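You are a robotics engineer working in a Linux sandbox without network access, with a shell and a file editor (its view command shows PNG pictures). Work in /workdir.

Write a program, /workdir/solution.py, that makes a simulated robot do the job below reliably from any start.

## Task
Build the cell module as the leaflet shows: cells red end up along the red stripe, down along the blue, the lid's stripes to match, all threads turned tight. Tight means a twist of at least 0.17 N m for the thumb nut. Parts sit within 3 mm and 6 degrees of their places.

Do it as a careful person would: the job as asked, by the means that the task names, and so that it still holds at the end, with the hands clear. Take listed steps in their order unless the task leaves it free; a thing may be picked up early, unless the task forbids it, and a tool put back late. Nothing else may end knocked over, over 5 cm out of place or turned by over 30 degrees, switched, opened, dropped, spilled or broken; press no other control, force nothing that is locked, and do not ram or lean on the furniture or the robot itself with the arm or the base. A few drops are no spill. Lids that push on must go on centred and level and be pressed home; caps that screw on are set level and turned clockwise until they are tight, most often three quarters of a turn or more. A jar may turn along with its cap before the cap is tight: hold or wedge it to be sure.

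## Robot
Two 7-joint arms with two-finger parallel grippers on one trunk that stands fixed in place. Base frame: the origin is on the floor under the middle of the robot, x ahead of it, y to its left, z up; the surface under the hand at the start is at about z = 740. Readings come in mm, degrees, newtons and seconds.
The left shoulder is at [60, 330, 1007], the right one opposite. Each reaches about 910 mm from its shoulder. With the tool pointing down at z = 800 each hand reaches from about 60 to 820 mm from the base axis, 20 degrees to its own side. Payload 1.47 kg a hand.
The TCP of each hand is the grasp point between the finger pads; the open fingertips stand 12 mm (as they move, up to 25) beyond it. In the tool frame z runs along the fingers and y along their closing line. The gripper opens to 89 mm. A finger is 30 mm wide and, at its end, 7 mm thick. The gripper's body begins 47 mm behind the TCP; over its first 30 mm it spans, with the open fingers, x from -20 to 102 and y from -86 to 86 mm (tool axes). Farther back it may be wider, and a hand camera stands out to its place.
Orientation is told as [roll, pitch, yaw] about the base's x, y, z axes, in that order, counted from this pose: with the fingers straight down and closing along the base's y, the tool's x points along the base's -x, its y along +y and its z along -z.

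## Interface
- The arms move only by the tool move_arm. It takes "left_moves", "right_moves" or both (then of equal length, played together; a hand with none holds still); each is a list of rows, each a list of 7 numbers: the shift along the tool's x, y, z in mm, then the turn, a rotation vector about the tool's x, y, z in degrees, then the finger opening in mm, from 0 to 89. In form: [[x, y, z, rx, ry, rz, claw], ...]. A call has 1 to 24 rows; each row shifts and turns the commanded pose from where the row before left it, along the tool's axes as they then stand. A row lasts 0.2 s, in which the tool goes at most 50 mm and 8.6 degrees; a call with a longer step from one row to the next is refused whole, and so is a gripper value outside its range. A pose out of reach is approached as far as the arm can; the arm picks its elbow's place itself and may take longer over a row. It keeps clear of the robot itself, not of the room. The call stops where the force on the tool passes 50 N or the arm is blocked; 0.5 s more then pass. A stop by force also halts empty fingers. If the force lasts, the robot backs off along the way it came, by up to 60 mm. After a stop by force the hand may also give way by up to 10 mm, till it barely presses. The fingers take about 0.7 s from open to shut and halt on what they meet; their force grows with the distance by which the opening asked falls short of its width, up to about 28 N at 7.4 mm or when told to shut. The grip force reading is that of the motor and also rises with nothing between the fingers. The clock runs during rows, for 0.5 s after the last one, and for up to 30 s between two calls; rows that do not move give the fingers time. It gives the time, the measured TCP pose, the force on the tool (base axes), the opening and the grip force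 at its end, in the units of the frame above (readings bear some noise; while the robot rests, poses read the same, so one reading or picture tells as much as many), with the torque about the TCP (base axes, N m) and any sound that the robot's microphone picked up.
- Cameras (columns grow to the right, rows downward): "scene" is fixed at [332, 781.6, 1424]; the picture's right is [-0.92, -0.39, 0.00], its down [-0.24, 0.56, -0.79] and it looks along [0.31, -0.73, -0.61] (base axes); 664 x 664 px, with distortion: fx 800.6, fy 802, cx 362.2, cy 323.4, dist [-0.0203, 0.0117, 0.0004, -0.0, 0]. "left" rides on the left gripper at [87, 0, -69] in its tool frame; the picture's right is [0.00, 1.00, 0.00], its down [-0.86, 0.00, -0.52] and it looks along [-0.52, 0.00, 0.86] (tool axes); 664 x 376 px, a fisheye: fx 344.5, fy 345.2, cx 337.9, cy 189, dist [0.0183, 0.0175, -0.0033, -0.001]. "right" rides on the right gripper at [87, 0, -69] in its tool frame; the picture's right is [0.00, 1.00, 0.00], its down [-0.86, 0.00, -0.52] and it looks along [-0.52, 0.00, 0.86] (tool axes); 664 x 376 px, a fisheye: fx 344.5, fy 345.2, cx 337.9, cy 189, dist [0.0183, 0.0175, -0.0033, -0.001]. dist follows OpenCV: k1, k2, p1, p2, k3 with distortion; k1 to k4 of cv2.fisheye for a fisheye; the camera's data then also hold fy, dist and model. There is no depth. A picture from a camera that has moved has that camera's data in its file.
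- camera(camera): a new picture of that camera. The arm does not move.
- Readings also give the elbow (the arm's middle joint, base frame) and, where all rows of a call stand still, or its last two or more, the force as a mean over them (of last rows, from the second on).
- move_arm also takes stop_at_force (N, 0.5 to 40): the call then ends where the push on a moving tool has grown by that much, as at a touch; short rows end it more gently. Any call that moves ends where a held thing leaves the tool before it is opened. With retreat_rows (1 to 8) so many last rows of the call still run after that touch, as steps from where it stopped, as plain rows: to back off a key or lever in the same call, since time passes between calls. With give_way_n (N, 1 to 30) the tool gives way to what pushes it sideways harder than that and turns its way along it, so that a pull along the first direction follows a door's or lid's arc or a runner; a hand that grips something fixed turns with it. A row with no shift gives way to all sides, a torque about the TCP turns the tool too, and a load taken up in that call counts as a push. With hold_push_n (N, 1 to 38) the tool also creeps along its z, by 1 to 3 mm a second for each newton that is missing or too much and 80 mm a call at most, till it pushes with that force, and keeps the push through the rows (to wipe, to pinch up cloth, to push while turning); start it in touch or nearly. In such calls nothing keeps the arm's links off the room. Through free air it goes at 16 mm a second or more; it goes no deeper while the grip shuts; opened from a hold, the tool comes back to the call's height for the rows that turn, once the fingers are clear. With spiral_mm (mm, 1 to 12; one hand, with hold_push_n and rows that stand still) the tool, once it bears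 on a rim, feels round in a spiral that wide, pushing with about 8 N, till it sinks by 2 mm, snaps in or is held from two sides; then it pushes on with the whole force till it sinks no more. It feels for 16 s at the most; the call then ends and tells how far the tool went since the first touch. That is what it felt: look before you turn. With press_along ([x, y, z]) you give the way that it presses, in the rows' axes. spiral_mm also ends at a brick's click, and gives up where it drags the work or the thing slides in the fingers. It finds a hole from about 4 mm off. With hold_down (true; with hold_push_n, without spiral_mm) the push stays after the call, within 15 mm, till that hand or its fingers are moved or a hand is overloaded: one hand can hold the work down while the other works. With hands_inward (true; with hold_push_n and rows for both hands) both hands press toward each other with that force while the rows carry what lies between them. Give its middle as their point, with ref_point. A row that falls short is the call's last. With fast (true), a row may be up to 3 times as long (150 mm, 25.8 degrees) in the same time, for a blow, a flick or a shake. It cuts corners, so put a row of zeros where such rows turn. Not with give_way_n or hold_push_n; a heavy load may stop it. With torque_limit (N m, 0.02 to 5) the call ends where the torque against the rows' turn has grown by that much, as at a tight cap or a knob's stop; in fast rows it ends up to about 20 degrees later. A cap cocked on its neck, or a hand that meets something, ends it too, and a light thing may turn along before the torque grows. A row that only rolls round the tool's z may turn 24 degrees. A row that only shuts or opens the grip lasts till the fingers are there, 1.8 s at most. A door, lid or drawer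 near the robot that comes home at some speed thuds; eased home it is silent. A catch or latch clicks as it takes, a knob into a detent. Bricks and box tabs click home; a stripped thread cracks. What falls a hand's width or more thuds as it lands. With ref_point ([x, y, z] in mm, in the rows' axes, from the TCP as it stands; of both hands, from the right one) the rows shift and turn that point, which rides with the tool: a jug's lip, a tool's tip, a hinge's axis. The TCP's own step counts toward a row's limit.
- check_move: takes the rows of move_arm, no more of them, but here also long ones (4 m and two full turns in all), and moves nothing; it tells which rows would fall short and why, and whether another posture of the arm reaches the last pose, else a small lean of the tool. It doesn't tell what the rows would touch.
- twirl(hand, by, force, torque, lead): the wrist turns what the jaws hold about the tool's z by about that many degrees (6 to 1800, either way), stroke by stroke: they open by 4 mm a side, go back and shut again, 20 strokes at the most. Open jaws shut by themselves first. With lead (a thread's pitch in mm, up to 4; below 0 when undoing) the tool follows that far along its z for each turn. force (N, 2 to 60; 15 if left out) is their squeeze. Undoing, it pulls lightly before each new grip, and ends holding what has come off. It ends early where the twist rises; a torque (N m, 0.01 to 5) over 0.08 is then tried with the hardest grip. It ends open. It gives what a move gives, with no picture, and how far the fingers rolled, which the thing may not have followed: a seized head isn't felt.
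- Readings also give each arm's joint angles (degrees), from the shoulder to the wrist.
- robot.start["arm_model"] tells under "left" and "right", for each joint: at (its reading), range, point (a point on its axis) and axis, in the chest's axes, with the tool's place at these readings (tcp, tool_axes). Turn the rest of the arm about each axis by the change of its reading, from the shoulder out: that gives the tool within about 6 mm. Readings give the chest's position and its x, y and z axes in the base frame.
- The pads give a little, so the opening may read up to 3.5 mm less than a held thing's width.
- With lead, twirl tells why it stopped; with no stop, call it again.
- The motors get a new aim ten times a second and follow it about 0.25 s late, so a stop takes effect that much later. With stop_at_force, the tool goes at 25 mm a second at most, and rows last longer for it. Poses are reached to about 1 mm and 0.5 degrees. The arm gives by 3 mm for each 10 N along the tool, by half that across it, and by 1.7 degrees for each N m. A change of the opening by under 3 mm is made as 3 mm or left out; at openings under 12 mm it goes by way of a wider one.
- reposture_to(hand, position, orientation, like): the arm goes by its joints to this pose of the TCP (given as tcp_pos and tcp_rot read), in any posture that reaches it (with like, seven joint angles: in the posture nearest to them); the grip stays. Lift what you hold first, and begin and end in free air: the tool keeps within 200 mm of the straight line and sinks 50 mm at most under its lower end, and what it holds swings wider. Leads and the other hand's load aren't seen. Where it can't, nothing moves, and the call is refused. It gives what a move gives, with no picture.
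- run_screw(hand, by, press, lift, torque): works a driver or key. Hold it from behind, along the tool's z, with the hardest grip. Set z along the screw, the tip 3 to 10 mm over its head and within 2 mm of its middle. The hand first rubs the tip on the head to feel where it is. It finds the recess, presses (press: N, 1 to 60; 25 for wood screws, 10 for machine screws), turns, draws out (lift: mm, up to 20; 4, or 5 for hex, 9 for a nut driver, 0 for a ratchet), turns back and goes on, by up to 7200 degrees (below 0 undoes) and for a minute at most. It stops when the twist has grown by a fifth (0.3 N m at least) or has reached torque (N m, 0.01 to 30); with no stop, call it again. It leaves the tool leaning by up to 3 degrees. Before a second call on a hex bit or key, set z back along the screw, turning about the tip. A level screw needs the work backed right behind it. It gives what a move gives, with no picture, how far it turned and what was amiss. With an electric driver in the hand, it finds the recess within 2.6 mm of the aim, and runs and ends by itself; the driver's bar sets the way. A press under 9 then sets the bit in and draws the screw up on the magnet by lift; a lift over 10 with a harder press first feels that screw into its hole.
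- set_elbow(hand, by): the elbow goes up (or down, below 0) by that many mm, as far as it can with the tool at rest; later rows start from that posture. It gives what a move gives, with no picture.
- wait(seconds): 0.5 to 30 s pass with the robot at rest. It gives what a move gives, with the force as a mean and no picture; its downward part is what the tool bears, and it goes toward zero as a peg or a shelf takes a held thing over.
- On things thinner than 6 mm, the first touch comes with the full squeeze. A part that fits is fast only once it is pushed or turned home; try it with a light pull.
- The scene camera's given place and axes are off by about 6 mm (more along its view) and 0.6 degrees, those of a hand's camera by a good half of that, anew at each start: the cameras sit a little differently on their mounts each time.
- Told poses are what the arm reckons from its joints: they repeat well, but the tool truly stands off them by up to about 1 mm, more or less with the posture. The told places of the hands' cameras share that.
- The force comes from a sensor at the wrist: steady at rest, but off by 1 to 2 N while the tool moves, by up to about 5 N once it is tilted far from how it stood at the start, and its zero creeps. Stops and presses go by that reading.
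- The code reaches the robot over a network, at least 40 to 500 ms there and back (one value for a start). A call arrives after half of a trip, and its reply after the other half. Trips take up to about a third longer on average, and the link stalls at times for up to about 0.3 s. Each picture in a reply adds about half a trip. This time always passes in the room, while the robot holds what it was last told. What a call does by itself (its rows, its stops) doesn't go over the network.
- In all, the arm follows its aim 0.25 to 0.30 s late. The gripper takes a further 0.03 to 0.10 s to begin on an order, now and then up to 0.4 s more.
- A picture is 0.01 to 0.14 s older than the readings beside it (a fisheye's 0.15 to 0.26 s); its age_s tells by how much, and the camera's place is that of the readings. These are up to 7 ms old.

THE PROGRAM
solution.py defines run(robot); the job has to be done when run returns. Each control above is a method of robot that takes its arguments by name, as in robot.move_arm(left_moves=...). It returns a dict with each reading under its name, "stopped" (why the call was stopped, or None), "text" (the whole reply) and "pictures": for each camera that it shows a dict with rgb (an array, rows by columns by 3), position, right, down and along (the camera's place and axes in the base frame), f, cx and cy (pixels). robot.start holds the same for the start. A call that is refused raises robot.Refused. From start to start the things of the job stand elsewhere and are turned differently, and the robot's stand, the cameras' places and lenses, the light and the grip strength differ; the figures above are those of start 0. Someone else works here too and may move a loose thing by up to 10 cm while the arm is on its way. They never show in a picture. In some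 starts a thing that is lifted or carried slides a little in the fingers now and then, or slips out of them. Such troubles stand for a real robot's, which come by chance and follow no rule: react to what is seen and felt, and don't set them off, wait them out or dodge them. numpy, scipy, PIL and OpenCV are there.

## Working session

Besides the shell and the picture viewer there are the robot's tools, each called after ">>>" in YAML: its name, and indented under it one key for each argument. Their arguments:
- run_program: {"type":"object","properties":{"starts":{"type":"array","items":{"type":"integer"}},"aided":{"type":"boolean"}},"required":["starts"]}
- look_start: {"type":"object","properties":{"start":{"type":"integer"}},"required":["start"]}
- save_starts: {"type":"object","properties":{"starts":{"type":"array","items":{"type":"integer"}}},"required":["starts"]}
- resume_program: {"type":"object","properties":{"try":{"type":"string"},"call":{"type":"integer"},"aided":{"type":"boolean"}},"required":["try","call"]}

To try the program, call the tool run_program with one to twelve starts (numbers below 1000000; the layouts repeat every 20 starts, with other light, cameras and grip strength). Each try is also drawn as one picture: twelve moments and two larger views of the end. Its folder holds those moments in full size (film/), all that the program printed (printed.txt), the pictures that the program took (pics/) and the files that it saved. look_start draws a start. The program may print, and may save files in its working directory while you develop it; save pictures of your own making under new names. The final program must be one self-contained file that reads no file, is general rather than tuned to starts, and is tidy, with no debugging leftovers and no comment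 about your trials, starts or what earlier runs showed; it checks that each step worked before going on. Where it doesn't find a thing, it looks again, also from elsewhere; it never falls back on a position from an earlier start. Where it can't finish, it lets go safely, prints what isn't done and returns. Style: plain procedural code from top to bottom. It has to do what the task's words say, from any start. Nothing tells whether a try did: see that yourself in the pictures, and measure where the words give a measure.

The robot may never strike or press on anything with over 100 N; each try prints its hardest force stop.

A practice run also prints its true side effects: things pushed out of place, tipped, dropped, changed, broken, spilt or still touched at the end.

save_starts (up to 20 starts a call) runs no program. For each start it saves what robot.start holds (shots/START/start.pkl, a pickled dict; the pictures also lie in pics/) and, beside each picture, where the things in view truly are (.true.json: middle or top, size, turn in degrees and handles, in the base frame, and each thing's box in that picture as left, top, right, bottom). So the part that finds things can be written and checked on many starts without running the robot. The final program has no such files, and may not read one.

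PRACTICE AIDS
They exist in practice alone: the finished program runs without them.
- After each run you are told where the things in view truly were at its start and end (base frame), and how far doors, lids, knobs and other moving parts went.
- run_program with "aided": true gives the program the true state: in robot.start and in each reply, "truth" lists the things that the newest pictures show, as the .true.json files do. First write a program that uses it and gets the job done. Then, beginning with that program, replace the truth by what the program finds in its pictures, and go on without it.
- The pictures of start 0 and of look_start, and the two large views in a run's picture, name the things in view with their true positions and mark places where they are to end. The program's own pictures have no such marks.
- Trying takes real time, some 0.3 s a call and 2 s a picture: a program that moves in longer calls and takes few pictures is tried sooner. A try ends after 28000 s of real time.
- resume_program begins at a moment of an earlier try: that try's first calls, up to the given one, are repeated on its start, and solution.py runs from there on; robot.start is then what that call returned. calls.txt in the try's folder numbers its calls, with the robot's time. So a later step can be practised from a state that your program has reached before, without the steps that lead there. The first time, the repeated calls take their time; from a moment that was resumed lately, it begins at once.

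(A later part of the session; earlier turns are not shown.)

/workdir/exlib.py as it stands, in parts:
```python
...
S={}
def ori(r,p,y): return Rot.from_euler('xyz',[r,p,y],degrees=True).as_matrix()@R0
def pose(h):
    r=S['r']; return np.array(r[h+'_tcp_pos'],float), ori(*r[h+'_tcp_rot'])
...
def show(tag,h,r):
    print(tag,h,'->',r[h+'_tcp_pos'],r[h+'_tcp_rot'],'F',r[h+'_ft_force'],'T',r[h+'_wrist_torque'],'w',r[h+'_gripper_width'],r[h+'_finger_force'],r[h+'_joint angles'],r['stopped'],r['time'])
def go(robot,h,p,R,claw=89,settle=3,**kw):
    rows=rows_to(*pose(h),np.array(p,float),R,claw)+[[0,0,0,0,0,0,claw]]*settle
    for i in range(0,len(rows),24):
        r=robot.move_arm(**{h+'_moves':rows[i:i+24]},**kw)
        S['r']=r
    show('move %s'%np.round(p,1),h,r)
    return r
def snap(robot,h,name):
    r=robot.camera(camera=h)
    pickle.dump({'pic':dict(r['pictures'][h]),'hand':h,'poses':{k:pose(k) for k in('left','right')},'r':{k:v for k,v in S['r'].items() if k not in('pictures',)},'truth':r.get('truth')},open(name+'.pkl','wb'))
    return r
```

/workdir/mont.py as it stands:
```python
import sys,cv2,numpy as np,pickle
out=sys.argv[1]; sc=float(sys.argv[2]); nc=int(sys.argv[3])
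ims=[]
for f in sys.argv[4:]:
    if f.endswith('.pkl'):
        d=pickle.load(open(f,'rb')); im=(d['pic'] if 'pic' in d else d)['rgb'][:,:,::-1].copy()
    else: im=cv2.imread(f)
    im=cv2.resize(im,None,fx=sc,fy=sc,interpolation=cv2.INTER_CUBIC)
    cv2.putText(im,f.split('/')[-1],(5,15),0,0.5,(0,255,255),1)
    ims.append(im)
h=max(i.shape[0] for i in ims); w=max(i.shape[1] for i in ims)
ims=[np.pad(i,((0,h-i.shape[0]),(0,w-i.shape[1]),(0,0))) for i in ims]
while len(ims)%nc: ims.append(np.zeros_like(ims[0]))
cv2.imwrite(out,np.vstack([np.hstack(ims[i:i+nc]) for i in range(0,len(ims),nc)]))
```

View /workdir/v/a.png

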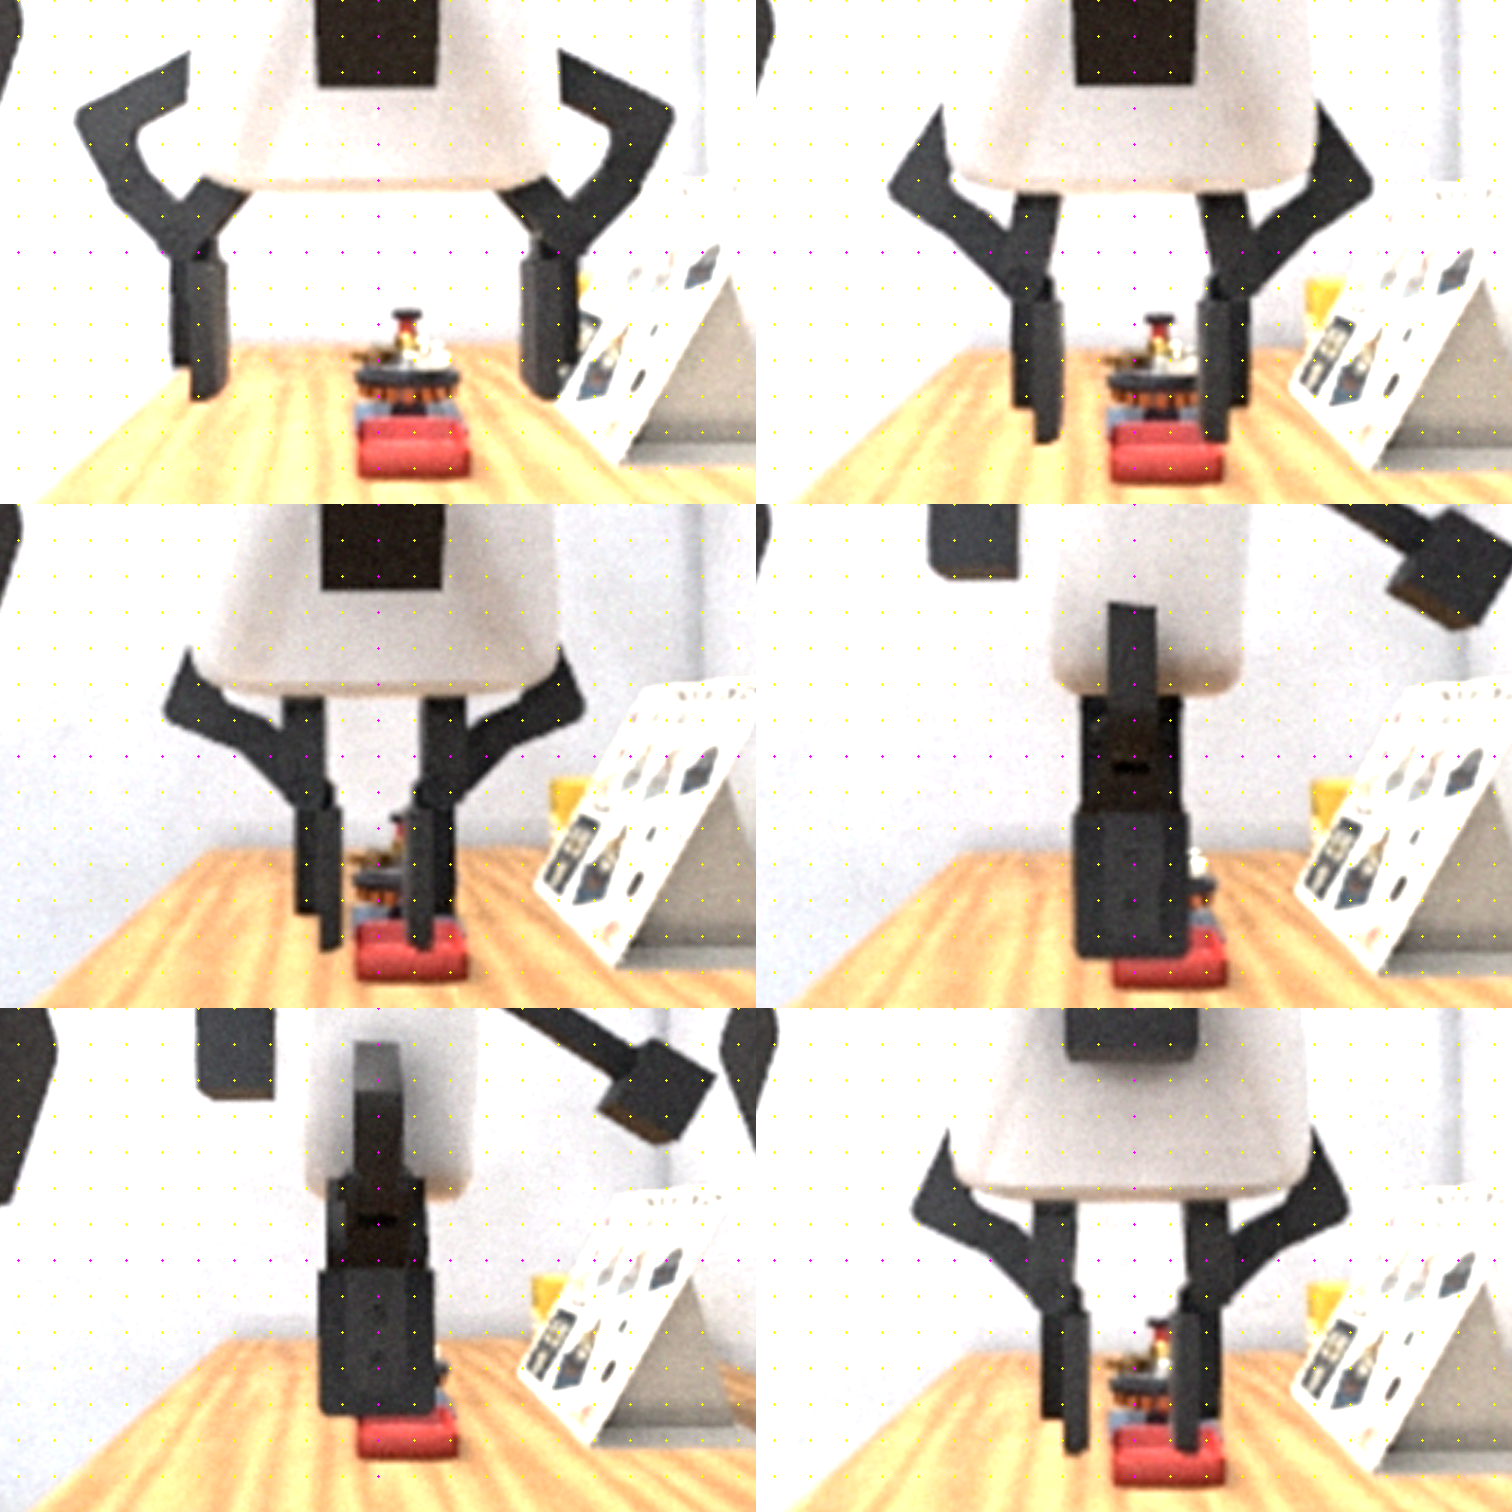

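```bash
cd /workdir && cat >> exlib.py <<'EOF'
def rep(robot,h,p,e,like):
    r=robot.reposture_to(hand=h,position=p,orientation=e,like=like); S['r']=r; show('rep',h,r)
def rel(robot,h,d,claw,settle=2,tag='rel',**kw):
    R=pose(h)[1]; n=max(1,int(np.ceil(np.linalg.norm(d)/45)))
    r=robot.move_arm(**{h+'_moves':[[*map(float,R.T@np.array(d,float)/n),0,0,0,claw]]*n+[[0,0,0,0,0,0,claw]]*settle},**kw); S['r']=r; show(tag+str(np.round(d,1)),h,r); return r
def fine(robot,h,p,claw):
    for i in range(4):
        e=np.array(p)-pose(h)[0]
        if np.hypot(*e[:2])<.3: break
        rel(robot,h,e,claw)
def park(robot):
    S['r']=robot.start
    rep(robot,'left',[400,400,1000],[0,0,90],[-10,-10,0,125,0,60,-100])
    rep(robot,'right',[400,-400,1000],[0,0,-90],[-10,-10,0,125,0,60,-100])
EOF
cat exlib.py > solution.py; cat >> solution.py <<'EOF'
def run(robot):
    park(robot)
    h='right'
    go(robot,h,[450,-250,900],ori(0,0,-90))
    for i in range(14): rel(robot,h,[.2,0,0],89,settle=1)
    for i in range(10): rel(robot,h,[0,0,-2],89,settle=1)
    go(robot,h,[383,-30,880],ori(0,0,-94),30); snap(robot,h,'b0')
    go(robot,h,[383,-31,795],ori(0,0,-94),30); snap(robot,h,'b1')
    rel(robot,h,[0,0,0],0,settle=4); snap(robot,h,'b2')
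    rel(robot,h,[0,0,110],0); snap(robot,h,'b3')
    go(robot,h,[550.1,28.5,900],ori(0,0,-90.3),0); snap(robot,h,'b4')
    go(robot,h,[550.1,28.5,832],ori(0,0,-90.3),0); fine(robot,h,[550.1,28.5,830],0); snap(robot,h,'b5')
    rel(robot,h,[0,0,-40],0,settle=0,stop_at_force=4); snap(robot,h,'b6')
    rel(robot,h,[0,0,-10],0,settle=0,stop_at_force=15)
    rel(robot,h,[0,0,0],16,settle=3); snap(robot,h,'b7')
    rel(robot,h,[0,0,100],16); r=snap(robot,h,'b8'); print([t for t in r['truth'] if 'board' in t['name'] or 'frame' in t['name']])
    go(robot,h,[450,-350,1000],ori(0,0,-90))
    h='left'
    go(robot,h,[449,123,880],ori(0,0,90),32); snap(robot,h,'c0')
    go(robot,h,[448.5,122.5,810],ori(0,0,90),32); snap(robot,h,'c1')
    rel(robot,h,[0,0,0],0,settle=4); snap(robot,h,'c2')
    rel(robot,h,[0,0,120],0); snap(robot,h,'c3')
    sock=np.array([549.1-27,29.5+11.5,0])
    go(robot,h,sock+[0,0,920],ori(0,0,90),0); snap(robot,h,'c4')
    for dx,dy in [(0,0),(.7,0),(1.2,0),(1.8,0),(-.7,0),(-1.2,0),(-1.8,0),(0,.7),(0,1.2),(0,1.8),(0,-.7),(0,-1.2),(0,-1.8),(0,0)]:
        print('OFFSET',dx,dy)
        go(robot,h,sock+[dx,dy,838],ori(0,0,90),0); fine(robot,h,sock+[dx,dy,834],0); snap(robot,h,'c5_%.1f_%.1f'%(dx,dy))
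        rel(robot,h,[0,0,-22],0,settle=0,stop_at_force=4)
        rel(robot,h,[0,0,-10],0,settle=0,stop_at_force=4)
        rel(robot,h,[0,0,838-pose(h)[0][2]],0)
    rel(robot,h,[0,0,-25],0,settle=0,stop_at_force=4)
    rel(robot,h,[0,0,0],25,settle=3); snap(robot,h,'c7')
    rel(robot,h,[0,0,100],25); r=snap(robot,h,'c8'); print([t for t in r['truth'] if 'cell' in t['name']])
EOF
```

```text
(no output)
```

>>> run_program:
  starts: [3]
  aided: true

```text
start 3: the program ran to its end; ended at 215 s after 164 calls; force stops 0; side effects: none; picture: runs/005_start3/film.png
truly, at the start (base frame, mm): battery cell middle [413.0, 281.0, 772.0], turned -169.0 degrees; battery cell middle [630.0, 251.0, 778.0], turned -105.0 degrees; battery cell middle [619.0, 212.0, 778.0], turned -105.0 degrees; battery cell middle [449.0, 123.0, 772.0], turned -151.0 degrees; battery cell middle [691.0, 276.0, 778.0], turned -105.0 degrees; battery cell middle [680.0, 237.0, 778.0], turned -105.0 degrees; battery cell middle [670.0, 199.0, 778.0], turned -105.0 degrees; battery cell middle [646.0, -14.0, 772.0], turned 24.0 degrees; protection board middle [383.0, -30.0, 766.0], turned -94.0 degrees; contact lid middle [608.0, -153.0, 752.0], turned -92.0 degrees; thumb nut middle [611.0, -313.0, 746.0], turned -119.0 degrees; thumb nut middle [686.0, -259.0, 746.0], turned 179.0 degrees; board rest middle [383.0, -30.0, 748.0], turned -94.0 degrees; cell frame middle [550.0, 30.0, 788.0], turned -90.0 degrees; cell block middle [650.0, 225.0, 751.0], turned -105.0 degrees
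truly, at the end (base frame, mm): battery cell middle [413.0, 281.0, 772.0], turned -169.0 degrees; battery cell middle [630.0, 251.0, 778.0], turned -105.0 degrees; battery cell middle [619.0, 212.0, 778.0], turned -105.0 degrees; battery cell middle [522.0, 42.0, 779.0], turned -149.0 degrees; battery cell middle [691.0, 276.0, 778.0], turned -105.0 degrees; battery cell middle [680.0, 237.0, 778.0], turned -105.0 degrees; battery cell middle [670.0, 199.0, 778.0], turned -105.0 degrees; battery cell middle [646.0, -14.0, 772.0], turned 24.0 degrees; protection board middle [550.0, 30.0, 768.0], turned -90.0 degrees; contact lid middle [608.0, -153.0, 752.0], turned -92.0 degrees; thumb nut middle [611.0, -313.0, 746.0], turned -119.0 degrees; thumb nut middle [686.0, -259.0, 746.0], turned 179.0 degrees; cell frame middle [549.0, 30.0, 788.0], turned -90.0 degrees; board rest middle [383.0, -30.0, 748.0], turned -94.0 degrees; cell block middle [650.0, 225.0, 751.0], turned -105.0 degrees; module leaflet middle [862.0, -47.0, 873.0], turned -89.0 degrees
0 23.5 [11.7, 27.0, 22.2, 109.5, -13.7, 46.0, -48.8] stopped in row 1 (left hand): the force on the tool changed by as much as was asked; the commanded pose now lies on the row's line, as far along as the tool got 207.2
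rel[ 0.   0.  21.8] left -> [522.3, 41.0, 837.9] [0.0, 0.1, 89.9] F [-0.1, 0.1, -0.4] T [-0.02, -0.01, 0.0] w 18.0 24.2 [11.2, 24.8, 22.9, 108.8, -12.4, 48.8, -49.6] None 208.5
rel[  0   0 -25] left -> [522.1, 41.0, 816.2] [0.0, 0.1, 89.9] F [-0.1, 0.3, 0.7] T [-0.07, -0.04, 0.01] w 18.0 24.0 [11.7, 26.9, 22.2, 109.6, -13.6, 46.0, -48.8] stopped in row 1 (left hand): the force on the tool changed by as much as was asked; the commanded pose now lies on the row's line, as far along as the tool got 210.6
rel[0 0 0] left -> [522.1, 41.0, 816.2] [0.0, 0.1, 89.9] F [-0.2, 0.3, -0.1] T [-0.05, -0.02, 0.0] w 25.2 0.0 [11.7, 26.9, 22.2, 109.6, -13.6, 46.0, -48.8] None 212.4
rel[  0   0 100] left -> [522.2, 40.2, 916.0] [0.0, 0.1, 89.9] F [-0.4, 0.2, -0.2] T [-0.04, -0.05, -0.01] w 25.2 0.1 [10.0, 18.4, 24.7, 103.9, -8.7, 59.5, -52.0] None 214.6
[{'name': 'battery cell', 'centre': [413.0, 281.0, 772.0], 'size': [18.0, 18.0, 65.0], 'yaw': -169.0, 'tilt': 0, 'foot_top_z': [740.0, 805.0]}, {'name': 'battery cell', 'centre': [630.0, 251.0, 778.0], 'size': [18.0, 18.0, 65.0], 'yaw': -105.0, 'tilt': 180, 'foot_top_z': [746.0, 811.0]}, {'name': 'battery cell', 'centre': [619.0, 212.0, 778.0], 'size': [18.0, 18.0, 65.0], 'yaw': -105.0, 'tilt': 180, 'foot_top_z': [746.0, 811.0]}, {'name': 'battery cell', 'centre': [522.0, 42.0, 779.0], 'size': [18.0, 18.0, 65.0], 'yaw': -149.0, 'tilt': 0, 'foot_top_z': [747.0, 812.0]}, {'name': 'battery cell', 'centre': [691.0, 276.0, 778.0], 'size': [18.0, 18.0, 65.0], 'yaw': -105.0, 'tilt': 180, 'foot_top_z': [746.0, 811.0]}, {'name': 'battery cell', 'centre': [680.0, 237.0, 778.0], 'size': [18.0, 18.0, 65.0], 'yaw': -105.0, 'tilt': 0, 'foot_top_z': [746.0, 811.0]}, {'name': 'battery cell', 'centre': [670.0, 199.0, 778.0], 'size': [18.0, 18.0, 65.0], 'yaw':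 -105.0, 'tilt': 180, 'foot_top_z': [746.0, 811.0]}, {'name': 'battery cell', 'centre': [646.0, -14.0, 772.0], 'size': [18.0, 18.0, 65.0], 'yaw': 24.0, 'tilt': 0, 'foot_top_z': [740.0, 805.0]}, {'name': 'cell frame', 'centre': [549.0, 30.0, 788.0], 'size': [144.0, 94.0, 90.0], 'yaw': -90.0, 'tilt': 0, 'foot_top_z': [743.0, 833.0]}, {'name': 'cell block', 'centre': [650.0, 225.0, 751.0], 'size': [164.0, 92.0, 22.0], 'yaw': -105.0, 'tilt': 0, 'foot_top_z': [740.0, 762.0]}]
```

```bash
cd /workdir && sed -n 3,42p runs/005_start3/printed.txt | cut -c1-200;  sed -n '43,$p' runs/005_start3/printed.txt | grep -E "OFFSET|-22\]" | cut -c1-130; cd runs/005_start3;  python3 ../../mont.py ../../v/a.png 1.2 2 b0.pkl b2.pkl b4.pkl b5.pkl c0.pkl c1.pkl c4.pkl c5_0.0_0.0.pkl
```

```text
move [ 450 -250  900] right -> [450.3, -249.3, 899.6] [0.0, 0.0, -89.9] F [0.2, 0.4, 0.4] T [-0.05, 0.03, 0.01] w 88.8 0.1 [-1.5, -8.6, 13.0, 137.9, 2.5, 50.5, -80.4] None 7.2
rel[0.2 0.  0. ] right -> [450.3, -249.3, 899.6] [0.0, 0.0, -89.9] F [0.1, 0.4, 0.4] T [-0.06, 0.03, 0.01] w 88.8 0.1 [-1.5, -8.6, 13.0, 137.9, 2.5, 50.5, -80.4] None 8.3
rel[0.2 0.  0. ] right -> [450.3, -249.3, 899.6] [0.0, 0.0, -89.9] F [0.0, 0.4, 0.4] T [-0.05, 0.0, 0.01] w 88.8 0.1 [-1.5, -8.6, 13.0, 137.9, 2.5, 50.5, -80.4] None 9.5
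rel[0.2 0.  0. ] right -> [451.2, -249.7, 899.4] [0.0, 0.0, -89.9] F [-0.2, 0.4, 0.4] T [-0.06, -0.02, 0.01] w 88.8 0.1 [-1.6, -8.5, 13.0, 137.8, 2.4, 50.5, -80.5] None 10.7
rel[0.2 0.  0. ] right -> [451.2, -249.7, 899.4] [0.0, 0.0, -89.9] F [-0.1, 0.2, 0.4] T [-0.03, 0.0, 0.01] w 88.8 0.0 [-1.6, -8.5, 13.0, 137.8, 2.4, 50.5, -80.5] None 11.9
rel[0.2 0.  0. ] right -> [451.2, -249.7, 899.4] [0.0, 0.0, -89.9] F [-0.1, 0.3, 0.3] T [-0.05, -0.01, 0.01] w 88.8 0.0 [-1.6, -8.5, 13.0, 137.8, 2.4, 50.5, -80.5] None 13.1
rel[0.2 0.  0. ] right -> [451.2, -249.7, 899.4] [0.0, 0.0, -89.9] F [-0.1, 0.3, 0.5] T [-0.04, 0.0, 0.01] w 88.8 0.0 [-1.6, -8.5, 13.0, 137.8, 2.4, 50.5, -80.5] None 14.2
rel[0.2 0.  0. ] right -> [451.2, -249.7, 899.4] [0.0, 0.0, -89.9] F [-0.1, 0.4, 0.3] T [-0.06, -0.01, 0.0] w 88.8 0.0 [-1.6, -8.5, 13.0, 137.8, 2.4, 50.5, -80.5] None 15.4
rel[0.2 0.  0. ] right -> [452.1, -250.1, 899.9] [0.0, 0.0, -89.9] F [-0.1, 0.4, 0.4] T [-0.06, -0.01, 0.0] w 88.8 0.2 [-1.6, -8.3, 12.9, 137.6, 2.4, 50.5, -80.5] None 16.6
rel[0.2 0.  0. ] right -> [452.0, -250.0, 899.9] [0.0, 0.0, -89.9] F [-0.1, 0.3, 0.4] T [-0.05, 0.0, 0.0] w 88.8 0.2 [-1.6, -8.3, 12.9, 137.6, 2.4, 50.5, -80.5] None 17.8
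rel[0.2 0.  0. ] right -> [452.6, -249.2, 899.7] [0.0, 0.0, -89.9] F [0.0, 0.2, -0.1] T [-0.03, 0.01, 0.0] w 88.8 0.0 [-1.6, -8.2, 13.0, 137.5, 2.4, 50.5, -80.4] None 19.0
rel[0.2 0.  0. ] right -> [452.5, -249.2, 899.7] [0.0, 0.0, -89.9] F [0.2, 0.2, 0.0] T [-0.03, 0.04, 0.01] w 88.8 0.0 [-1.6, -8.2, 13.0, 137.5, 2.4, 50.5, -80.4] None 20.2
rel[0.2 0.  0. ] right -> [452.5, -249.2, 899.7] [0.0, 0.0, -89.9] F [0.2, 0.1, 0.0] T [-0.01, 0.04, 0.01] w 88.8 0.0 [-1.6, -8.2, 13.0, 137.5, 2.4, 50.5, -80.4] None 21.4
rel[0.2 0.  0. ] right -> [452.5, -249.2, 899.7] [0.0, 0.0, -89.9] F [0.2, 0.2, -0.1] T [-0.02, 0.03, 0.0] w 88.8 0.1 [-1.6, -8.2, 13.0, 137.5, 2.4, 50.5, -80.4] None 22.6
rel[0.2 0.  0. ] right -> [453.4, -249.5, 899.5] [0.0, 0.0, -89.9] F [0.4, 0.1, 0.2] T [-0.01, 0.06, 0.01] w 88.8 0.2 [-1.6, -8.0, 12.9, 137.3, 2.3, 50.5, -80.4] None 23.7
rel[ 0  0 -2] right -> [453.3, -249.8, 897.6] [0.0, 0.0, -89.9] F [-0.1, 0.6, 0.3] T [-0.1, -0.01, 0.0] w 88.8 0.1 [-1.6, -7.8, 12.9, 137.5, 2.3, 50.2, -80.4] None 24.9
rel[ 0  0 -2] right -> [453.4, -249.7, 895.4] [0.0, 0.0, -89.9] F [0.0, 0.3, 0.3] T [-0.05, 0.0, 0.01] w 88.8 0.1 [-1.6, -7.6, 13.0, 137.7, 2.2, 49.8, -80.3] None 26.1
rel[ 0  0 -2] right -> [453.7, -249.6, 893.4] [0.0, 0.0, -89.9] F [0.1, 0.2, 0.5] T [-0.03, 0.03, 0.01] w 88.8 0.0 [-1.6, -7.4, 13.0, 137.8, 2.2, 49.5, -80.3] None 27.4
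rel[ 0  0 -2] right -> [453.5, -249.5, 891.0] [0.0, 0.0, -89.9] F [0.1, 0.6, 0.3] T [-0.08, 0.02, 0.01] w 88.8 0.1 [-1.6, -7.2, 13.0, 138.0, 2.1, 49.0, -80.2] None 28.6
rel[ 0  0 -2] right -> [453.5, -249.5, 889.0] [0.0, 0.0, -89.9] F [0.2, 0.3, 0.0] T [-0.04, 0.03, 0.01] w 88.8 0.0 [-1.6, -7.0, 13.0, 138.2, 2.1, 48.7, -80.2] None 29.8
rel[ 0  0 -2] right -> [453.2, -249.4, 887.2] [0.0, 0.0, -89.9] F [-0.1, 0.4, 0.3] T [-0.05, -0.01, 0.01] w 88.8 0.0 [-1.6, -6.8, 13.0, 138.3, 2.0, 48.3, -80.2] None 30.9
rel[ 0  0 -2] right -> [453.4, -249.6, 885.1] [0.0, 0.0, -89.9] F [0.3, 0.4, 0.5] T [-0.07, 0.04, 0.01] w 88.8 0.1 [-1.6, -6.6, 13.0, 138.5, 2.0, 47.9, -80.1] None 32.2
rel[ 0  0 -2] right -> [453.4, -249.6, 883.1] [0.0, 0.0, -89.9] F [0.7, 0.1, -0.1] T [-0.02, 0.11, 0.0] w 88.8 0.1 [-1.6, -6.4, 13.0, 138.6, 1.9, 47.6, -80.1] None 33.3
rel[ 0  0 -2] right -> [453.5, -249.5, 881.2] [0.0, 0.0, -89.9] F [0.5, 0.4, 0.1] T [-0.05, 0.08, 0.01] w 88.8 0.1 [-1.6, -6.1, 13.0, 138.8, 1.9, 47.3, -80.0] None 34.5
rel[ 0  0 -2] right -> [453.6, -249.6, 879.3] [0.0, 0.0, -89.9] F [0.1, 0.2, -0.1] T [-0.02, 0.01, 0.0] w 88.8 0.0 [-1.6, -5.9, 13.0, 138.9, 1.8, 46.9, -80.0] None 35.7
move [383 -30 880] right -> [382.6, -29.9, 879.6] [0.2, 0.1, -93.9] F [0.6, 0.5, -0.2] T [-0.06, 0.1, 0.01] w 29.5 0.0 [13.2, 1.3, 29.9, 131.2, -1.0, 47.6, -42.4] None 38.3
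move [383 -31 795] right -> [382.9, -31.3, 794.6] [-0.2, -0.2, -94.0] F [0.2, 0.6, 0.4] T [-0.09, 0.03, 0.0] w 29.5 0.1 [14.7, 13.1, 27.6, 134.5, -10.6, 34.6, -35.5] None 40.4
rel[0 0 0] right -> [382.9, -31.3, 794.6] [-0.2, -0.2, -94.0] F [0.2, 0.8, 0.2] T [-0.11, 0.05, 0.01] w 6.0 23.4 [14.7, 13.1, 27.6, 134.5, -10.6, 34.6, -35.5] None 42.7
rel[  0   0 110] right -> [382.2, -31.3, 905.3] [-0.2, -0.2, -94.0] F [0.3, 0.7, -0.4] T [-0.1, 0.04, 0.0] w 6.0 23.3 [12.6, -1.4, 30.1, 129.0, 0.9, 52.5, -43.9] None 44.9
move [550.1  28.5 900. ] right -> [550.8, 28.1, 899.4] [0.1, -0.1, -90.5] F [0.2, 0.3, -0.4] T [-0.05, 0.04, 0.0] w 6.0 23.0 [16.7, 32.3, 25.2, 87.0, -14.8, 64.0, -44.5] None 47.4
move [550.1  28.5 832. ] right -> [549.8, 28.0, 832.6] [-0.3, 0.2, -90.0] F [0.0, 0.3, -0.3] T [-0.05, 0.01, 0.0] w 6.0 23.5 [17.1, 36.9, 23.9, 91.3, -16.7, 55.5, -43.7] None 49.6
rel[ 0.3  0.5 -2.6] right -> [550.3, 29.1, 829.7] [-0.3, 0.2, -90.0] F [0.1, 0.3, 0.1] T [-0.04, 0.02, 0.01] w 6.0 23.3 [17.2, 37.3, 23.8, 91.1, -16.9, 55.3, -43.6] None 51.0
rel[-0.2 -0.6  0.3] right -> [550.4, 29.2, 829.8] [-0.3, 0.2, -90.0] F [0.1, 0.2, 0.1] T [-0.04, 0.03, 0.01] w 6.0 23.2 [17.2, 37.3, 23.8, 91.1, -16.9, 55.3, -43.6] None 52.3
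rel[-0.3 -0.7  0.2] right -> [549.5, 28.1, 830.6] [-0.3, 0.2, -90.0] F [0.0, 0.2, -0.3] T [-0.04, 0.01, 0.0] w 6.0 23.4 [17.1, 37.0, 23.8, 91.4, -16.8, 55.3, -43.7] None 53.7
rel[ 0.6  0.4 -0.6] right -> [549.7, 28.0, 829.1] [-0.3, 0.2, -90.0] F [0.3, 0.3, -0.2] T [-0.05, 0.04, 0.01] w 6.0 23.1 [17.1, 37.1, 23.8, 91.5, -16.8, 55.1, -43.7] None 55.1
rel[  0   0 -40] right -> [550.7, 28.8, 796.9] [-0.3, 0.2, -90.0] F [0.3, 0.1, 0.6] T [-0.05, 0.1, 0.0] w 6.0 23.3 [16.8, 40.5, 24.1, 92.0, -19.3, 51.8, -42.2] stopped in row 1 (right hand): the force
rel[  0   0 -10] right -> [550.7, 28.8, 796.9] [-0.3, 0.2, -90.0] F [-0.2, -0.5, 1.0] T [-0.01, 0.06, 0.01] w 6.0 23.1 [16.8, 40.6, 24.1, 91.9, -19.3, 51.8, -42.2] stopped in row 1 (right hand): the f
rel[0 0 0] right -> [550.7, 28.8, 796.9] [-0.3, 0.2, -90.0] F [0.5, 0.0, 0.4] T [0.01, 0.07, 0.01] w 16.1 0.1 [16.8, 40.6, 24.1, 91.9, -19.3, 51.8, -42.2] None 61.6
rel[  0   0 100] right -> [549.4, 28.6, 896.4] [-0.3, 0.2, -90.1] F [-0.3, 0.7, 0.4] T [-0.11, -0.04, 0.0] w 16.1 0.0 [15.5, 32.7, 26.7, 87.3, -15.3, 63.8, -44.6] None 63.7
[{'name': 'protection board', 'centre': [551.0, 30.0, 768.0], 'size': [78.0, 6.0, 42.0], 'yaw': -90.0, 'tilt': 0, 'foot_top_z': [747.0, 789.0]}, {'name': 'cell frame', 'centre': [551.0, 30.0, 788.0], 
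OFFSET 0 0
rel[  0   0 -22] left -> [521.9, 41.2, 816.5] [-0.1, 0.2, 89.6] F [-0.2, 0.3, 0.4] T [-0.03, -0.06, 0.01] w 18.4 23.7 [11.7, 26.7,
OFFSET 0.7 0
rel[  0   0 -22] left -> [523.0, 40.7, 816.3] [0.1, 0.1, 90.1] F [0.0, 0.1, 0.4] T [-0.03, -0.03, 0.01] w 18.4 24.0 [11.8, 27.0, 2
OFFSET 1.2 0
rel[  0   0 -22] left -> [522.9, 40.8, 816.6] [-0.1, -0.3, 90.1] F [-0.5, 0.2, 0.6] T [-0.06, -0.06, 0.0] w 18.4 23.4 [12.2, 27.1,
OFFSET 1.8 0
rel[  0   0 -22] left -> [523.5, 41.1, 816.4] [0.1, 0.1, 90.1] F [-0.1, 0.1, 0.3] T [-0.04, -0.07, 0.01] w 18.4 23.4 [11.8, 27.1, 
OFFSET -0.7 0
rel[  0   0 -22] left -> [521.9, 40.9, 816.3] [-0.2, 0.1, 89.9] F [0.0, 0.3, 0.9] T [-0.04, -0.09, 0.01] w 18.4 23.9 [11.8, 26.7, 
OFFSET -1.2 0
rel[  0   0 -22] left -> [521.4, 40.8, 816.2] [-0.5, 0.0, 90.1] F [1.4, -0.4, 0.0] T [-0.08, -0.17, 0.01] w 18.4 23.9 [12.0, 26.5,
OFFSET -1.8 0
rel[  0   0 -22] left -> [521.4, 40.9, 816.3] [-0.4, 0.0, 90.1] F [0.2, 0.5, 0.6] T [-0.04, -0.07, 0.0] w 18.0 23.8 [11.9, 26.5, 2
OFFSET 0 0.7
rel[  0   0 -22] left -> [522.6, 41.4, 816.3] [0.1, -0.1, 89.9] F [-0.2, 0.1, 0.2] T [-0.08, -0.07, 0.01] w 18.0 23.7 [11.8, 27.0,
OFFSET 0 1.2
rel[  0   0 -22] left -> [522.1, 41.7, 816.4] [0.0, -0.1, 89.9] F [-0.3, 0.1, 0.7] T [-0.05, -0.07, 0.0] w 18.0 24.1 [11.8, 26.9, 
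OFFSET 0 1.8
rel[  0   0 -22] left -> [522.0, 42.3, 816.1] [-0.1, 0.1, 89.9] F [0.4, -0.2, 0.6] T [-0.1, -0.05, 0.0] w 18.0 24.2 [11.6, 26.7, 2
OFFSET 0 -0.7
rel[  0   0 -22] left -> [522.5, 40.6, 816.0] [0.0, 0.1, 89.9] F [-0.2, 0.7, 0.7] T [-0.05, -0.04, 0.0] w 18.0 23.7 [11.8, 27.0, 2
OFFSET 0 -1.2
rel[  0   0 -22] left -> [522.1, 40.3, 816.1] [-0.1, 0.0, 90.4] F [0.0, 1.1, 0.6] T [0.0, -0.05, 0.01] w 18.0 23.8 [11.9, 27.0, 22
OFFSET 0 -1.8
rel[  0   0 -22] left -> [522.0, 40.4, 816.1] [0.0, 0.1, 89.9] F [0.3, -0.1, 0.3] T [-0.04, -0.01, 0.01] w 18.0 23.5 [11.8, 27.0, 
OFFSET 0 0
rel[  0   0 -22] left -> [522.3, 40.7, 816.2] [0.0, 0.1, 89.9] F [0.1, 0.1, 0.6] T [-0.05, -0.01, 0.01] w 18.0 24.1 [11.7, 26.9, 2
```

View /workdir/v/a.png

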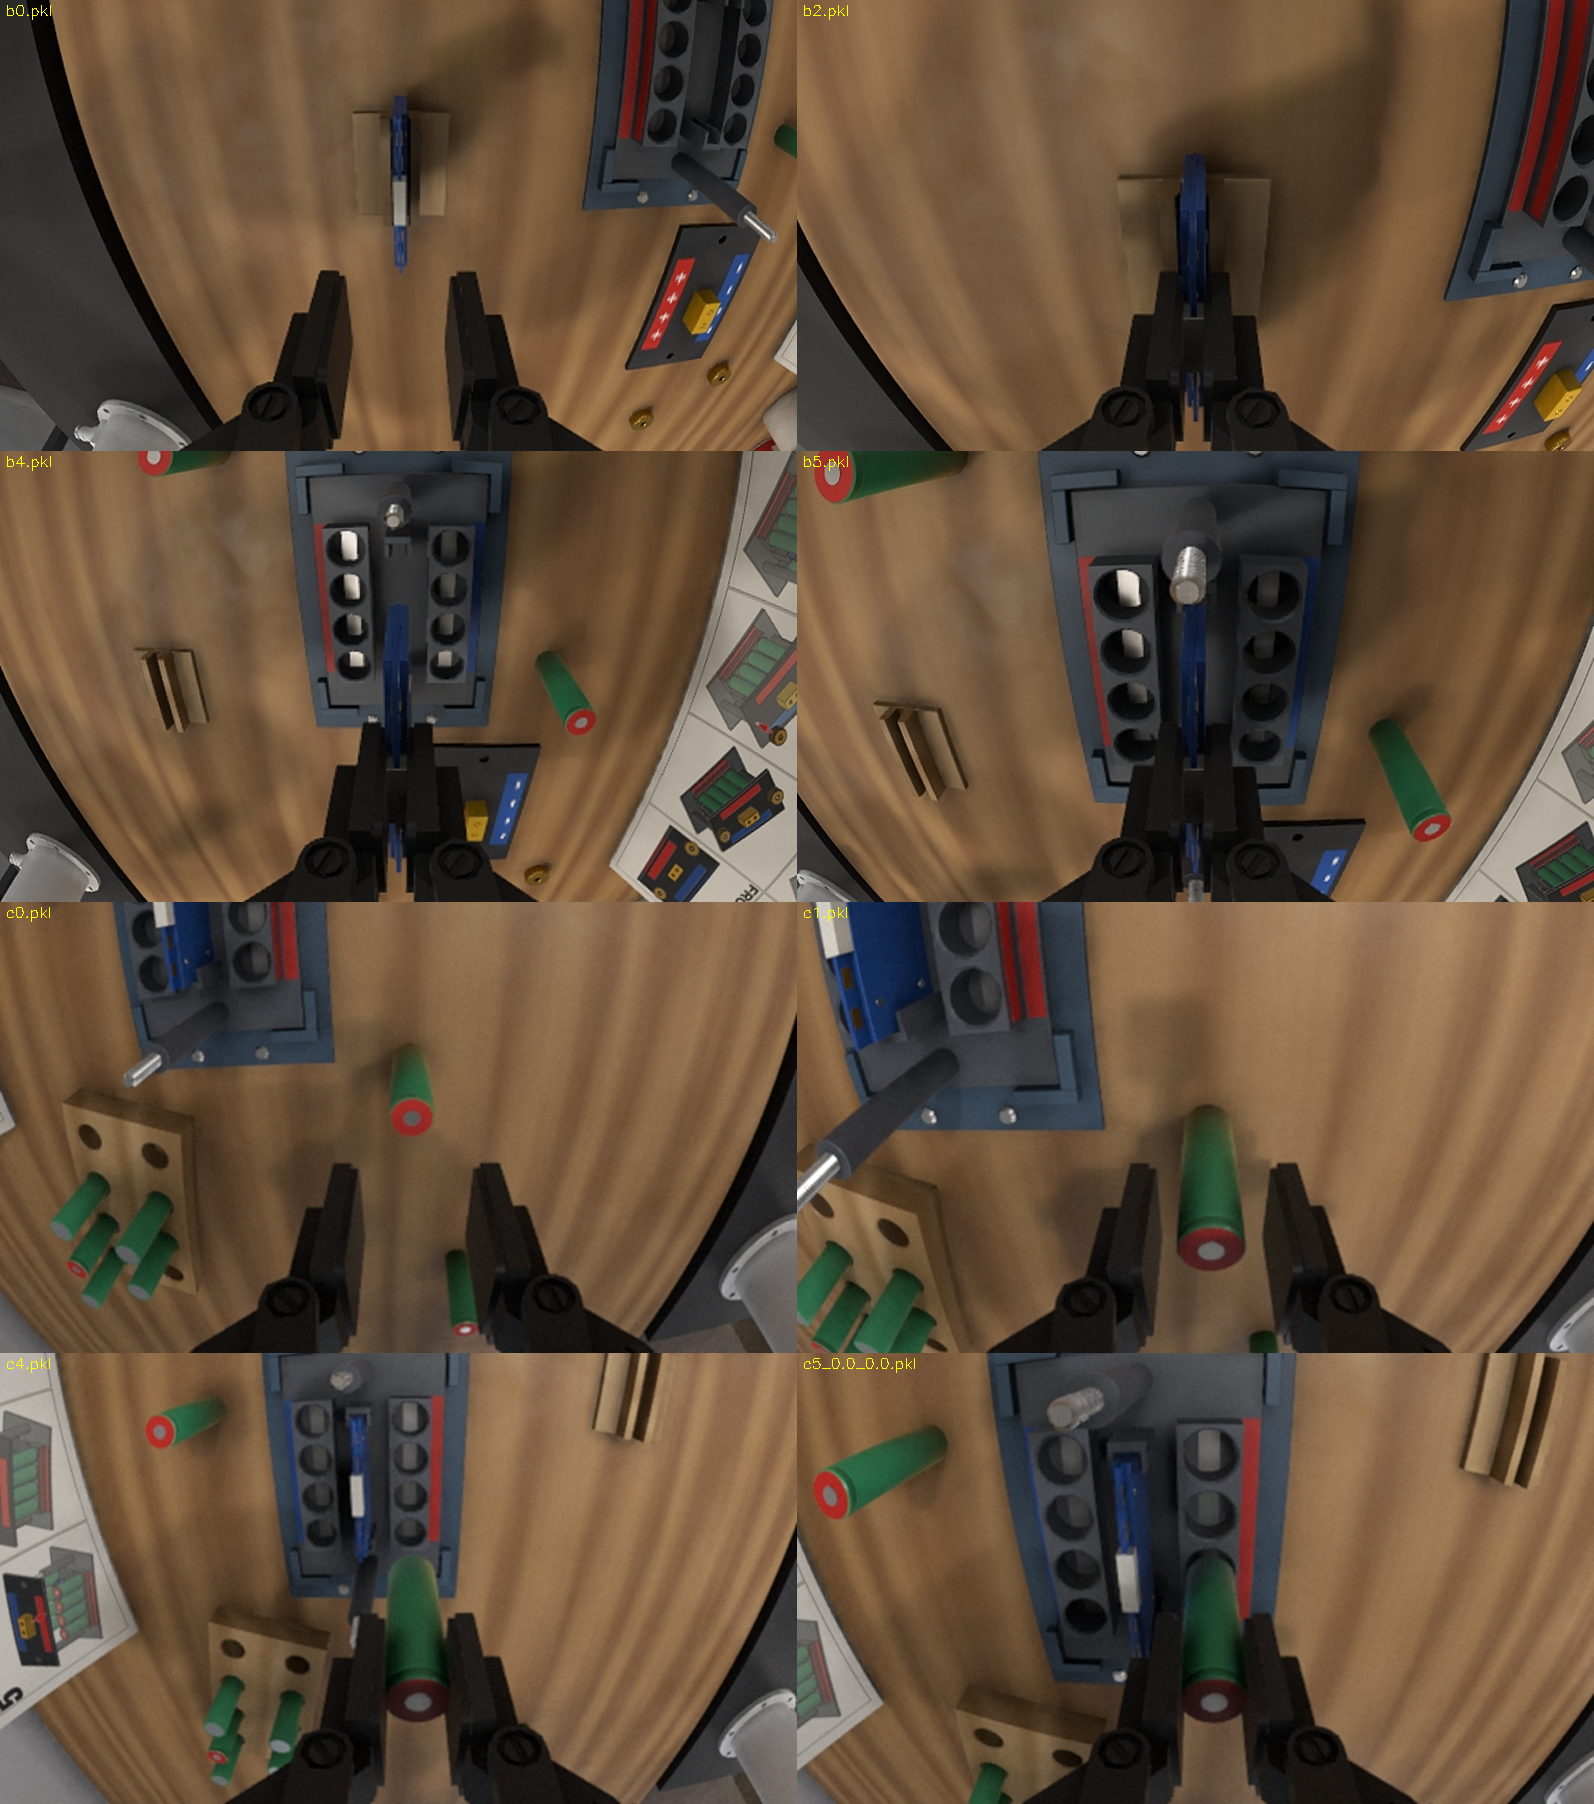

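```bash
cd /workdir && cat exlib.py > solution.py; cat >> solution.py <<'EOF'
def tr(r,*k): print([(t['name'],t['centre'],t['yaw'],t['tilt'],t['foot_top_z']) for t in r['truth'] if any(a in t['name'] for a in k)])
def run(robot):
    park(robot)
    h='right'
    go(robot,h,[608,-154,860],ori(0,0,-92),36); snap(robot,h,'d0')
    go(robot,h,[608,-154,771],ori(0,0,-92),36); snap(robot,h,'d1')
    rel(robot,h,[0,0,0],0,settle=4); snap(robot,h,'d2')
    rel(robot,h,[0,0,130],0); snap(robot,h,'d3')
    go(robot,h,[550.1,28.5,900],ori(0,0,-90.3),0); snap(robot,h,'d4')
    for dx,dy in [(0,0),(1,0),(2,0),(-1,0),(-2,0),(0,1),(0,2),(0,-1),(0,-2),(0,0)]:
        print('OFFSET',dx,dy)
        go(robot,h,[550.1+dx,28.5+dy,868],ori(0,0,-90.3),0); r=snap(robot,h,'d5_%.1f_%.1f'%(dx,dy)); tr(r,'lid','frame')
        rel(robot,h,[0,0,-30],0,settle=0,stop_at_force=4)
        rel(robot,h,[0,0,870-pose(h)[0][2]],0)
    rel(robot,h,[0,0,-30],0,settle=0,stop_at_force=4)
    rel(robot,h,[0,0,0],30,settle=3); snap(robot,h,'d7')
    rel(robot,h,[0,0,60],30); r=snap(robot,h,'d8'); tr(r,'lid','frame')
    for k,(nx,ny,sy) in enumerate([(611,-313,-61),(686,-259,61)]):
        go(robot,h,[nx,ny-1,900],ori(0,0,-90),40)
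        go(robot,h,[nx,ny-1,830],ori(0,0,-90),40); snap(robot,h,'n%d0'%k)
        go(robot,h,[nx,ny-1,767.5],ori(0,0,-90),40); snap(robot,h,'n%d1'%k)
        rel(robot,h,[0,0,0],0,settle=4); snap(robot,h,'n%d2'%k)
        rel(robot,h,[0,0,130],0); snap(robot,h,'n%d3'%k)
        go(robot,h,[550.1,28.5+sy,900],ori(0,0,-90),0); snap(robot,h,'n%d4'%k)
        go(robot,h,[550.1,28.5+sy,865],ori(0,0,-90),0); r=snap(robot,h,'n%d5'%k); tr(r,'nut')
        rel(robot,h,[0,0,-25],0,settle=0,stop_at_force=4); r=snap(robot,h,'n%d6'%k); tr(r,'nut')
        for i in range(4):
            r=robot.twirl(hand=h,by=1800,torque=0.2,lead=1.0); S['r']=r; show('twirl',h,r); print(r['text'].split('chest axes')[1]); print([k for k in r])
            rr=snap(robot,h,'n%d7_%d'%(k,i)); tr(rr,'nut','lid','frame')
            if r['stopped']: break
        rel(robot,h,[0,0,60],40); r=snap(robot,h,'n%d8'%k); tr(r,'nut')
EOF
```

```text
(no output)
```

>>> run_program:
  starts: [3]
  aided: true

```text
start 3: the program ran to its end; ended at 418 s after 103 calls; force stops 0; side effects: none; picture: runs/006_start3/film.png
truly, at the start (base frame, mm): battery cell middle [413.0, 281.0, 772.0], turned -169.0 degrees; battery cell middle [630.0, 251.0, 778.0], turned -105.0 degrees; battery cell middle [619.0, 212.0, 778.0], turned -105.0 degrees; battery cell middle [449.0, 123.0, 772.0], turned -151.0 degrees; battery cell middle [691.0, 276.0, 778.0], turned -105.0 degrees; battery cell middle [680.0, 237.0, 778.0], turned -105.0 degrees; battery cell middle [670.0, 199.0, 778.0], turned -105.0 degrees; battery cell middle [646.0, -14.0, 772.0], turned 24.0 degrees; protection board middle [383.0, -30.0, 766.0], turned -94.0 degrees; contact lid middle [608.0, -153.0, 752.0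], turned -92.0 degrees; thumb nut middle [611.0, -313.0, 746.0], turned -119.0 degrees; thumb nut middle [686.0, -259.0, 746.0], turned 179.0 degrees; board rest middle [383.0, -30.0, 748.0], turned -94.0 degrees; cell frame middle [550.0, 30.0, 788.0], turned -90.0 degrees; cell block middle [650.0, 225.0, 751.0], turned -105.0 degrees
truly, at the end (base frame, mm): battery cell middle [413.0, 281.0, 772.0], turned -169.0 degrees; battery cell middle [630.0, 251.0, 778.0], turned -105.0 degrees; battery cell middle [619.0, 212.0, 778.0], turned -105.0 degrees; battery cell middle [449.0, 123.0, 772.0], turned -151.0 degrees; battery cell middle [691.0, 276.0, 778.0], turned -105.0 degrees; battery cell middle [680.0, 237.0, 778.0], turned -105.0 degrees; battery cell middle [670.0, 199.0, 778.0], turned -105.0 degrees; battery cell middle [646.0, -14.0, 772.0], turned 24.0 degrees; protection board middle [383.0, -30.0, 766.0], turned -94.0 degrees; contact lid middle [550.0, 31.0, 824.0], turned -90.0 degrees; thumb nut middle [550.0, -31.0, 824.0], turned -142.0 degrees; thumb nut middle [550.0, 91.0, 824.0], turned 158.0 degrees; cell frame middle [550.0, 30.0, 788.0], turned -90.0 degrees; cell block middle [650.0, 225.0, 751.0], turned -105.0 degrees; board rest middle [383.0, -30.0, 748.0], turned -94.0 degrees; module leaflet middle [862.0, -47.0, 873.0], turned -89.0 degrees
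[550.0, -31.0, 824.0], -142.0, 0, [817.0, 830.0]), ('thumb nut', [550.0, 91.0, 827.0], 138.0, 0, [820.0, 833.0]), ('cell frame', [550.0, 30.0, 788.0], -90.0, 0, [743.0, 833.0])]
twirl right -> [548.3, 89.3, 843.5] [-0.2, -0.6, 48.2] F [0.3, 0.5, 0.3] T [-0.08, 0.05, 0.0] w 36.4 0.1 [54.6, 42.2, -19.5, 79.4, 14.7, 60.3, 164.4] None 390.8
: [[1.0, 0.0, 0.0], [0.0, 1.0, 0.0], [0.0, 0.0, 1.0]]
fingers rolled: 900.0
strokes: 6
['stopped', 'text', 'time', 'left_tcp_pos', 'left_tcp_rot', 'left_ft_force', 'left_mean force', 'left_wrist_torque', 'left_gripper_width', 'left_finger_force', 'left_joint angles', 'left_elbow', 'right_tcp_pos', 'right_tcp_rot', 'right_ft_force', 'right_mean force', 'right_wrist_torque', 'right_gripper_width', 'right_finger_force', 'right_joint angles', 'right_elbow', 'chest position', 'chest axes', 'fingers rolled', 'strokes', 'truth', 'pictures']
[('contact lid', [550.0, 31.0, 824.0], -90.0, 0, [812.0, 835.0]), ('thumb nut', [549.0, -31.0, 824.0], -142.0, 0, [817.0, 830.0]), ('thumb nut', [549.0, 91.0, 824.0], -42.0, 0, [818.0, 831.0]), ('cell frame', [549.0, 30.0, 788.0], -90.0, 0, [743.0, 833.0])]
twirl right -> [549.0, 90.7, 843.2] [-0.3, 0.0, 109.2] F [0.0, 0.6, -0.1] T [-0.1, 0.01, 0.0] w 36.8 0.1 [46.4, 41.5, -8.0, 78.6, 5.9, 60.1, 108.2] the twist at the wrist rose to the torque asked for 415.5
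: [[1.0, 0.0, 0.0], [0.0, 1.0, 0.0], [0.0, 0.0, 1.0]]
fingers rolled: 133.0
strokes: 3
stopped: the twist at the wrist rose to the torque asked for
['stopped', 'text', 'time', 'left_tcp_pos', 'left_tcp_rot', 'left_ft_force', 'left_mean force', 'left_wrist_torque', 'left_gripper_width', 'left_finger_force', 'left_joint angles', 'left_elbow', 'right_tcp_pos', 'right_tcp_rot', 'right_ft_force', 'right_mean force', 'right_wrist_torque', 'right_gripper_width', 'right_finger_force', 'right_joint angles', 'right_elbow', 'chest position', 'chest axes', 'fingers rolled', 'strokes', 'truth', 'pictures']
[('contact lid', [550.0, 31.0, 824.0], -90.0, 0, [812.0, 835.0]), ('thumb nut', [550.0, -31.0, 824.0], -142.0, 0, [817.0, 830.0]), ('thumb nut', [550.0, 91.0, 824.0], 158.0, 0, [817.0, 830.0]), ('cell frame', [550.0, 30.0, 788.0], -90.0, 0, [743.0, 833.0])]
rel[ 0  0 60] right -> [549.3, 90.3, 903.1] [-0.3, 0.0, 109.2] F [0.1, 0.6, -0.1] T [-0.1, 0.03, -0.01] w 39.6 0.1 [46.4, 38.1, -8.3, 74.2, 5.4, 67.9, 108.6] None 417.4
[('thumb nut', [550.0, -31.0, 824.0], -142.0, 0, [817.0, 830.0]), ('thumb nut', [550.0, 91.0, 824.0], 158.0, 0, [817.0, 830.0])]
```

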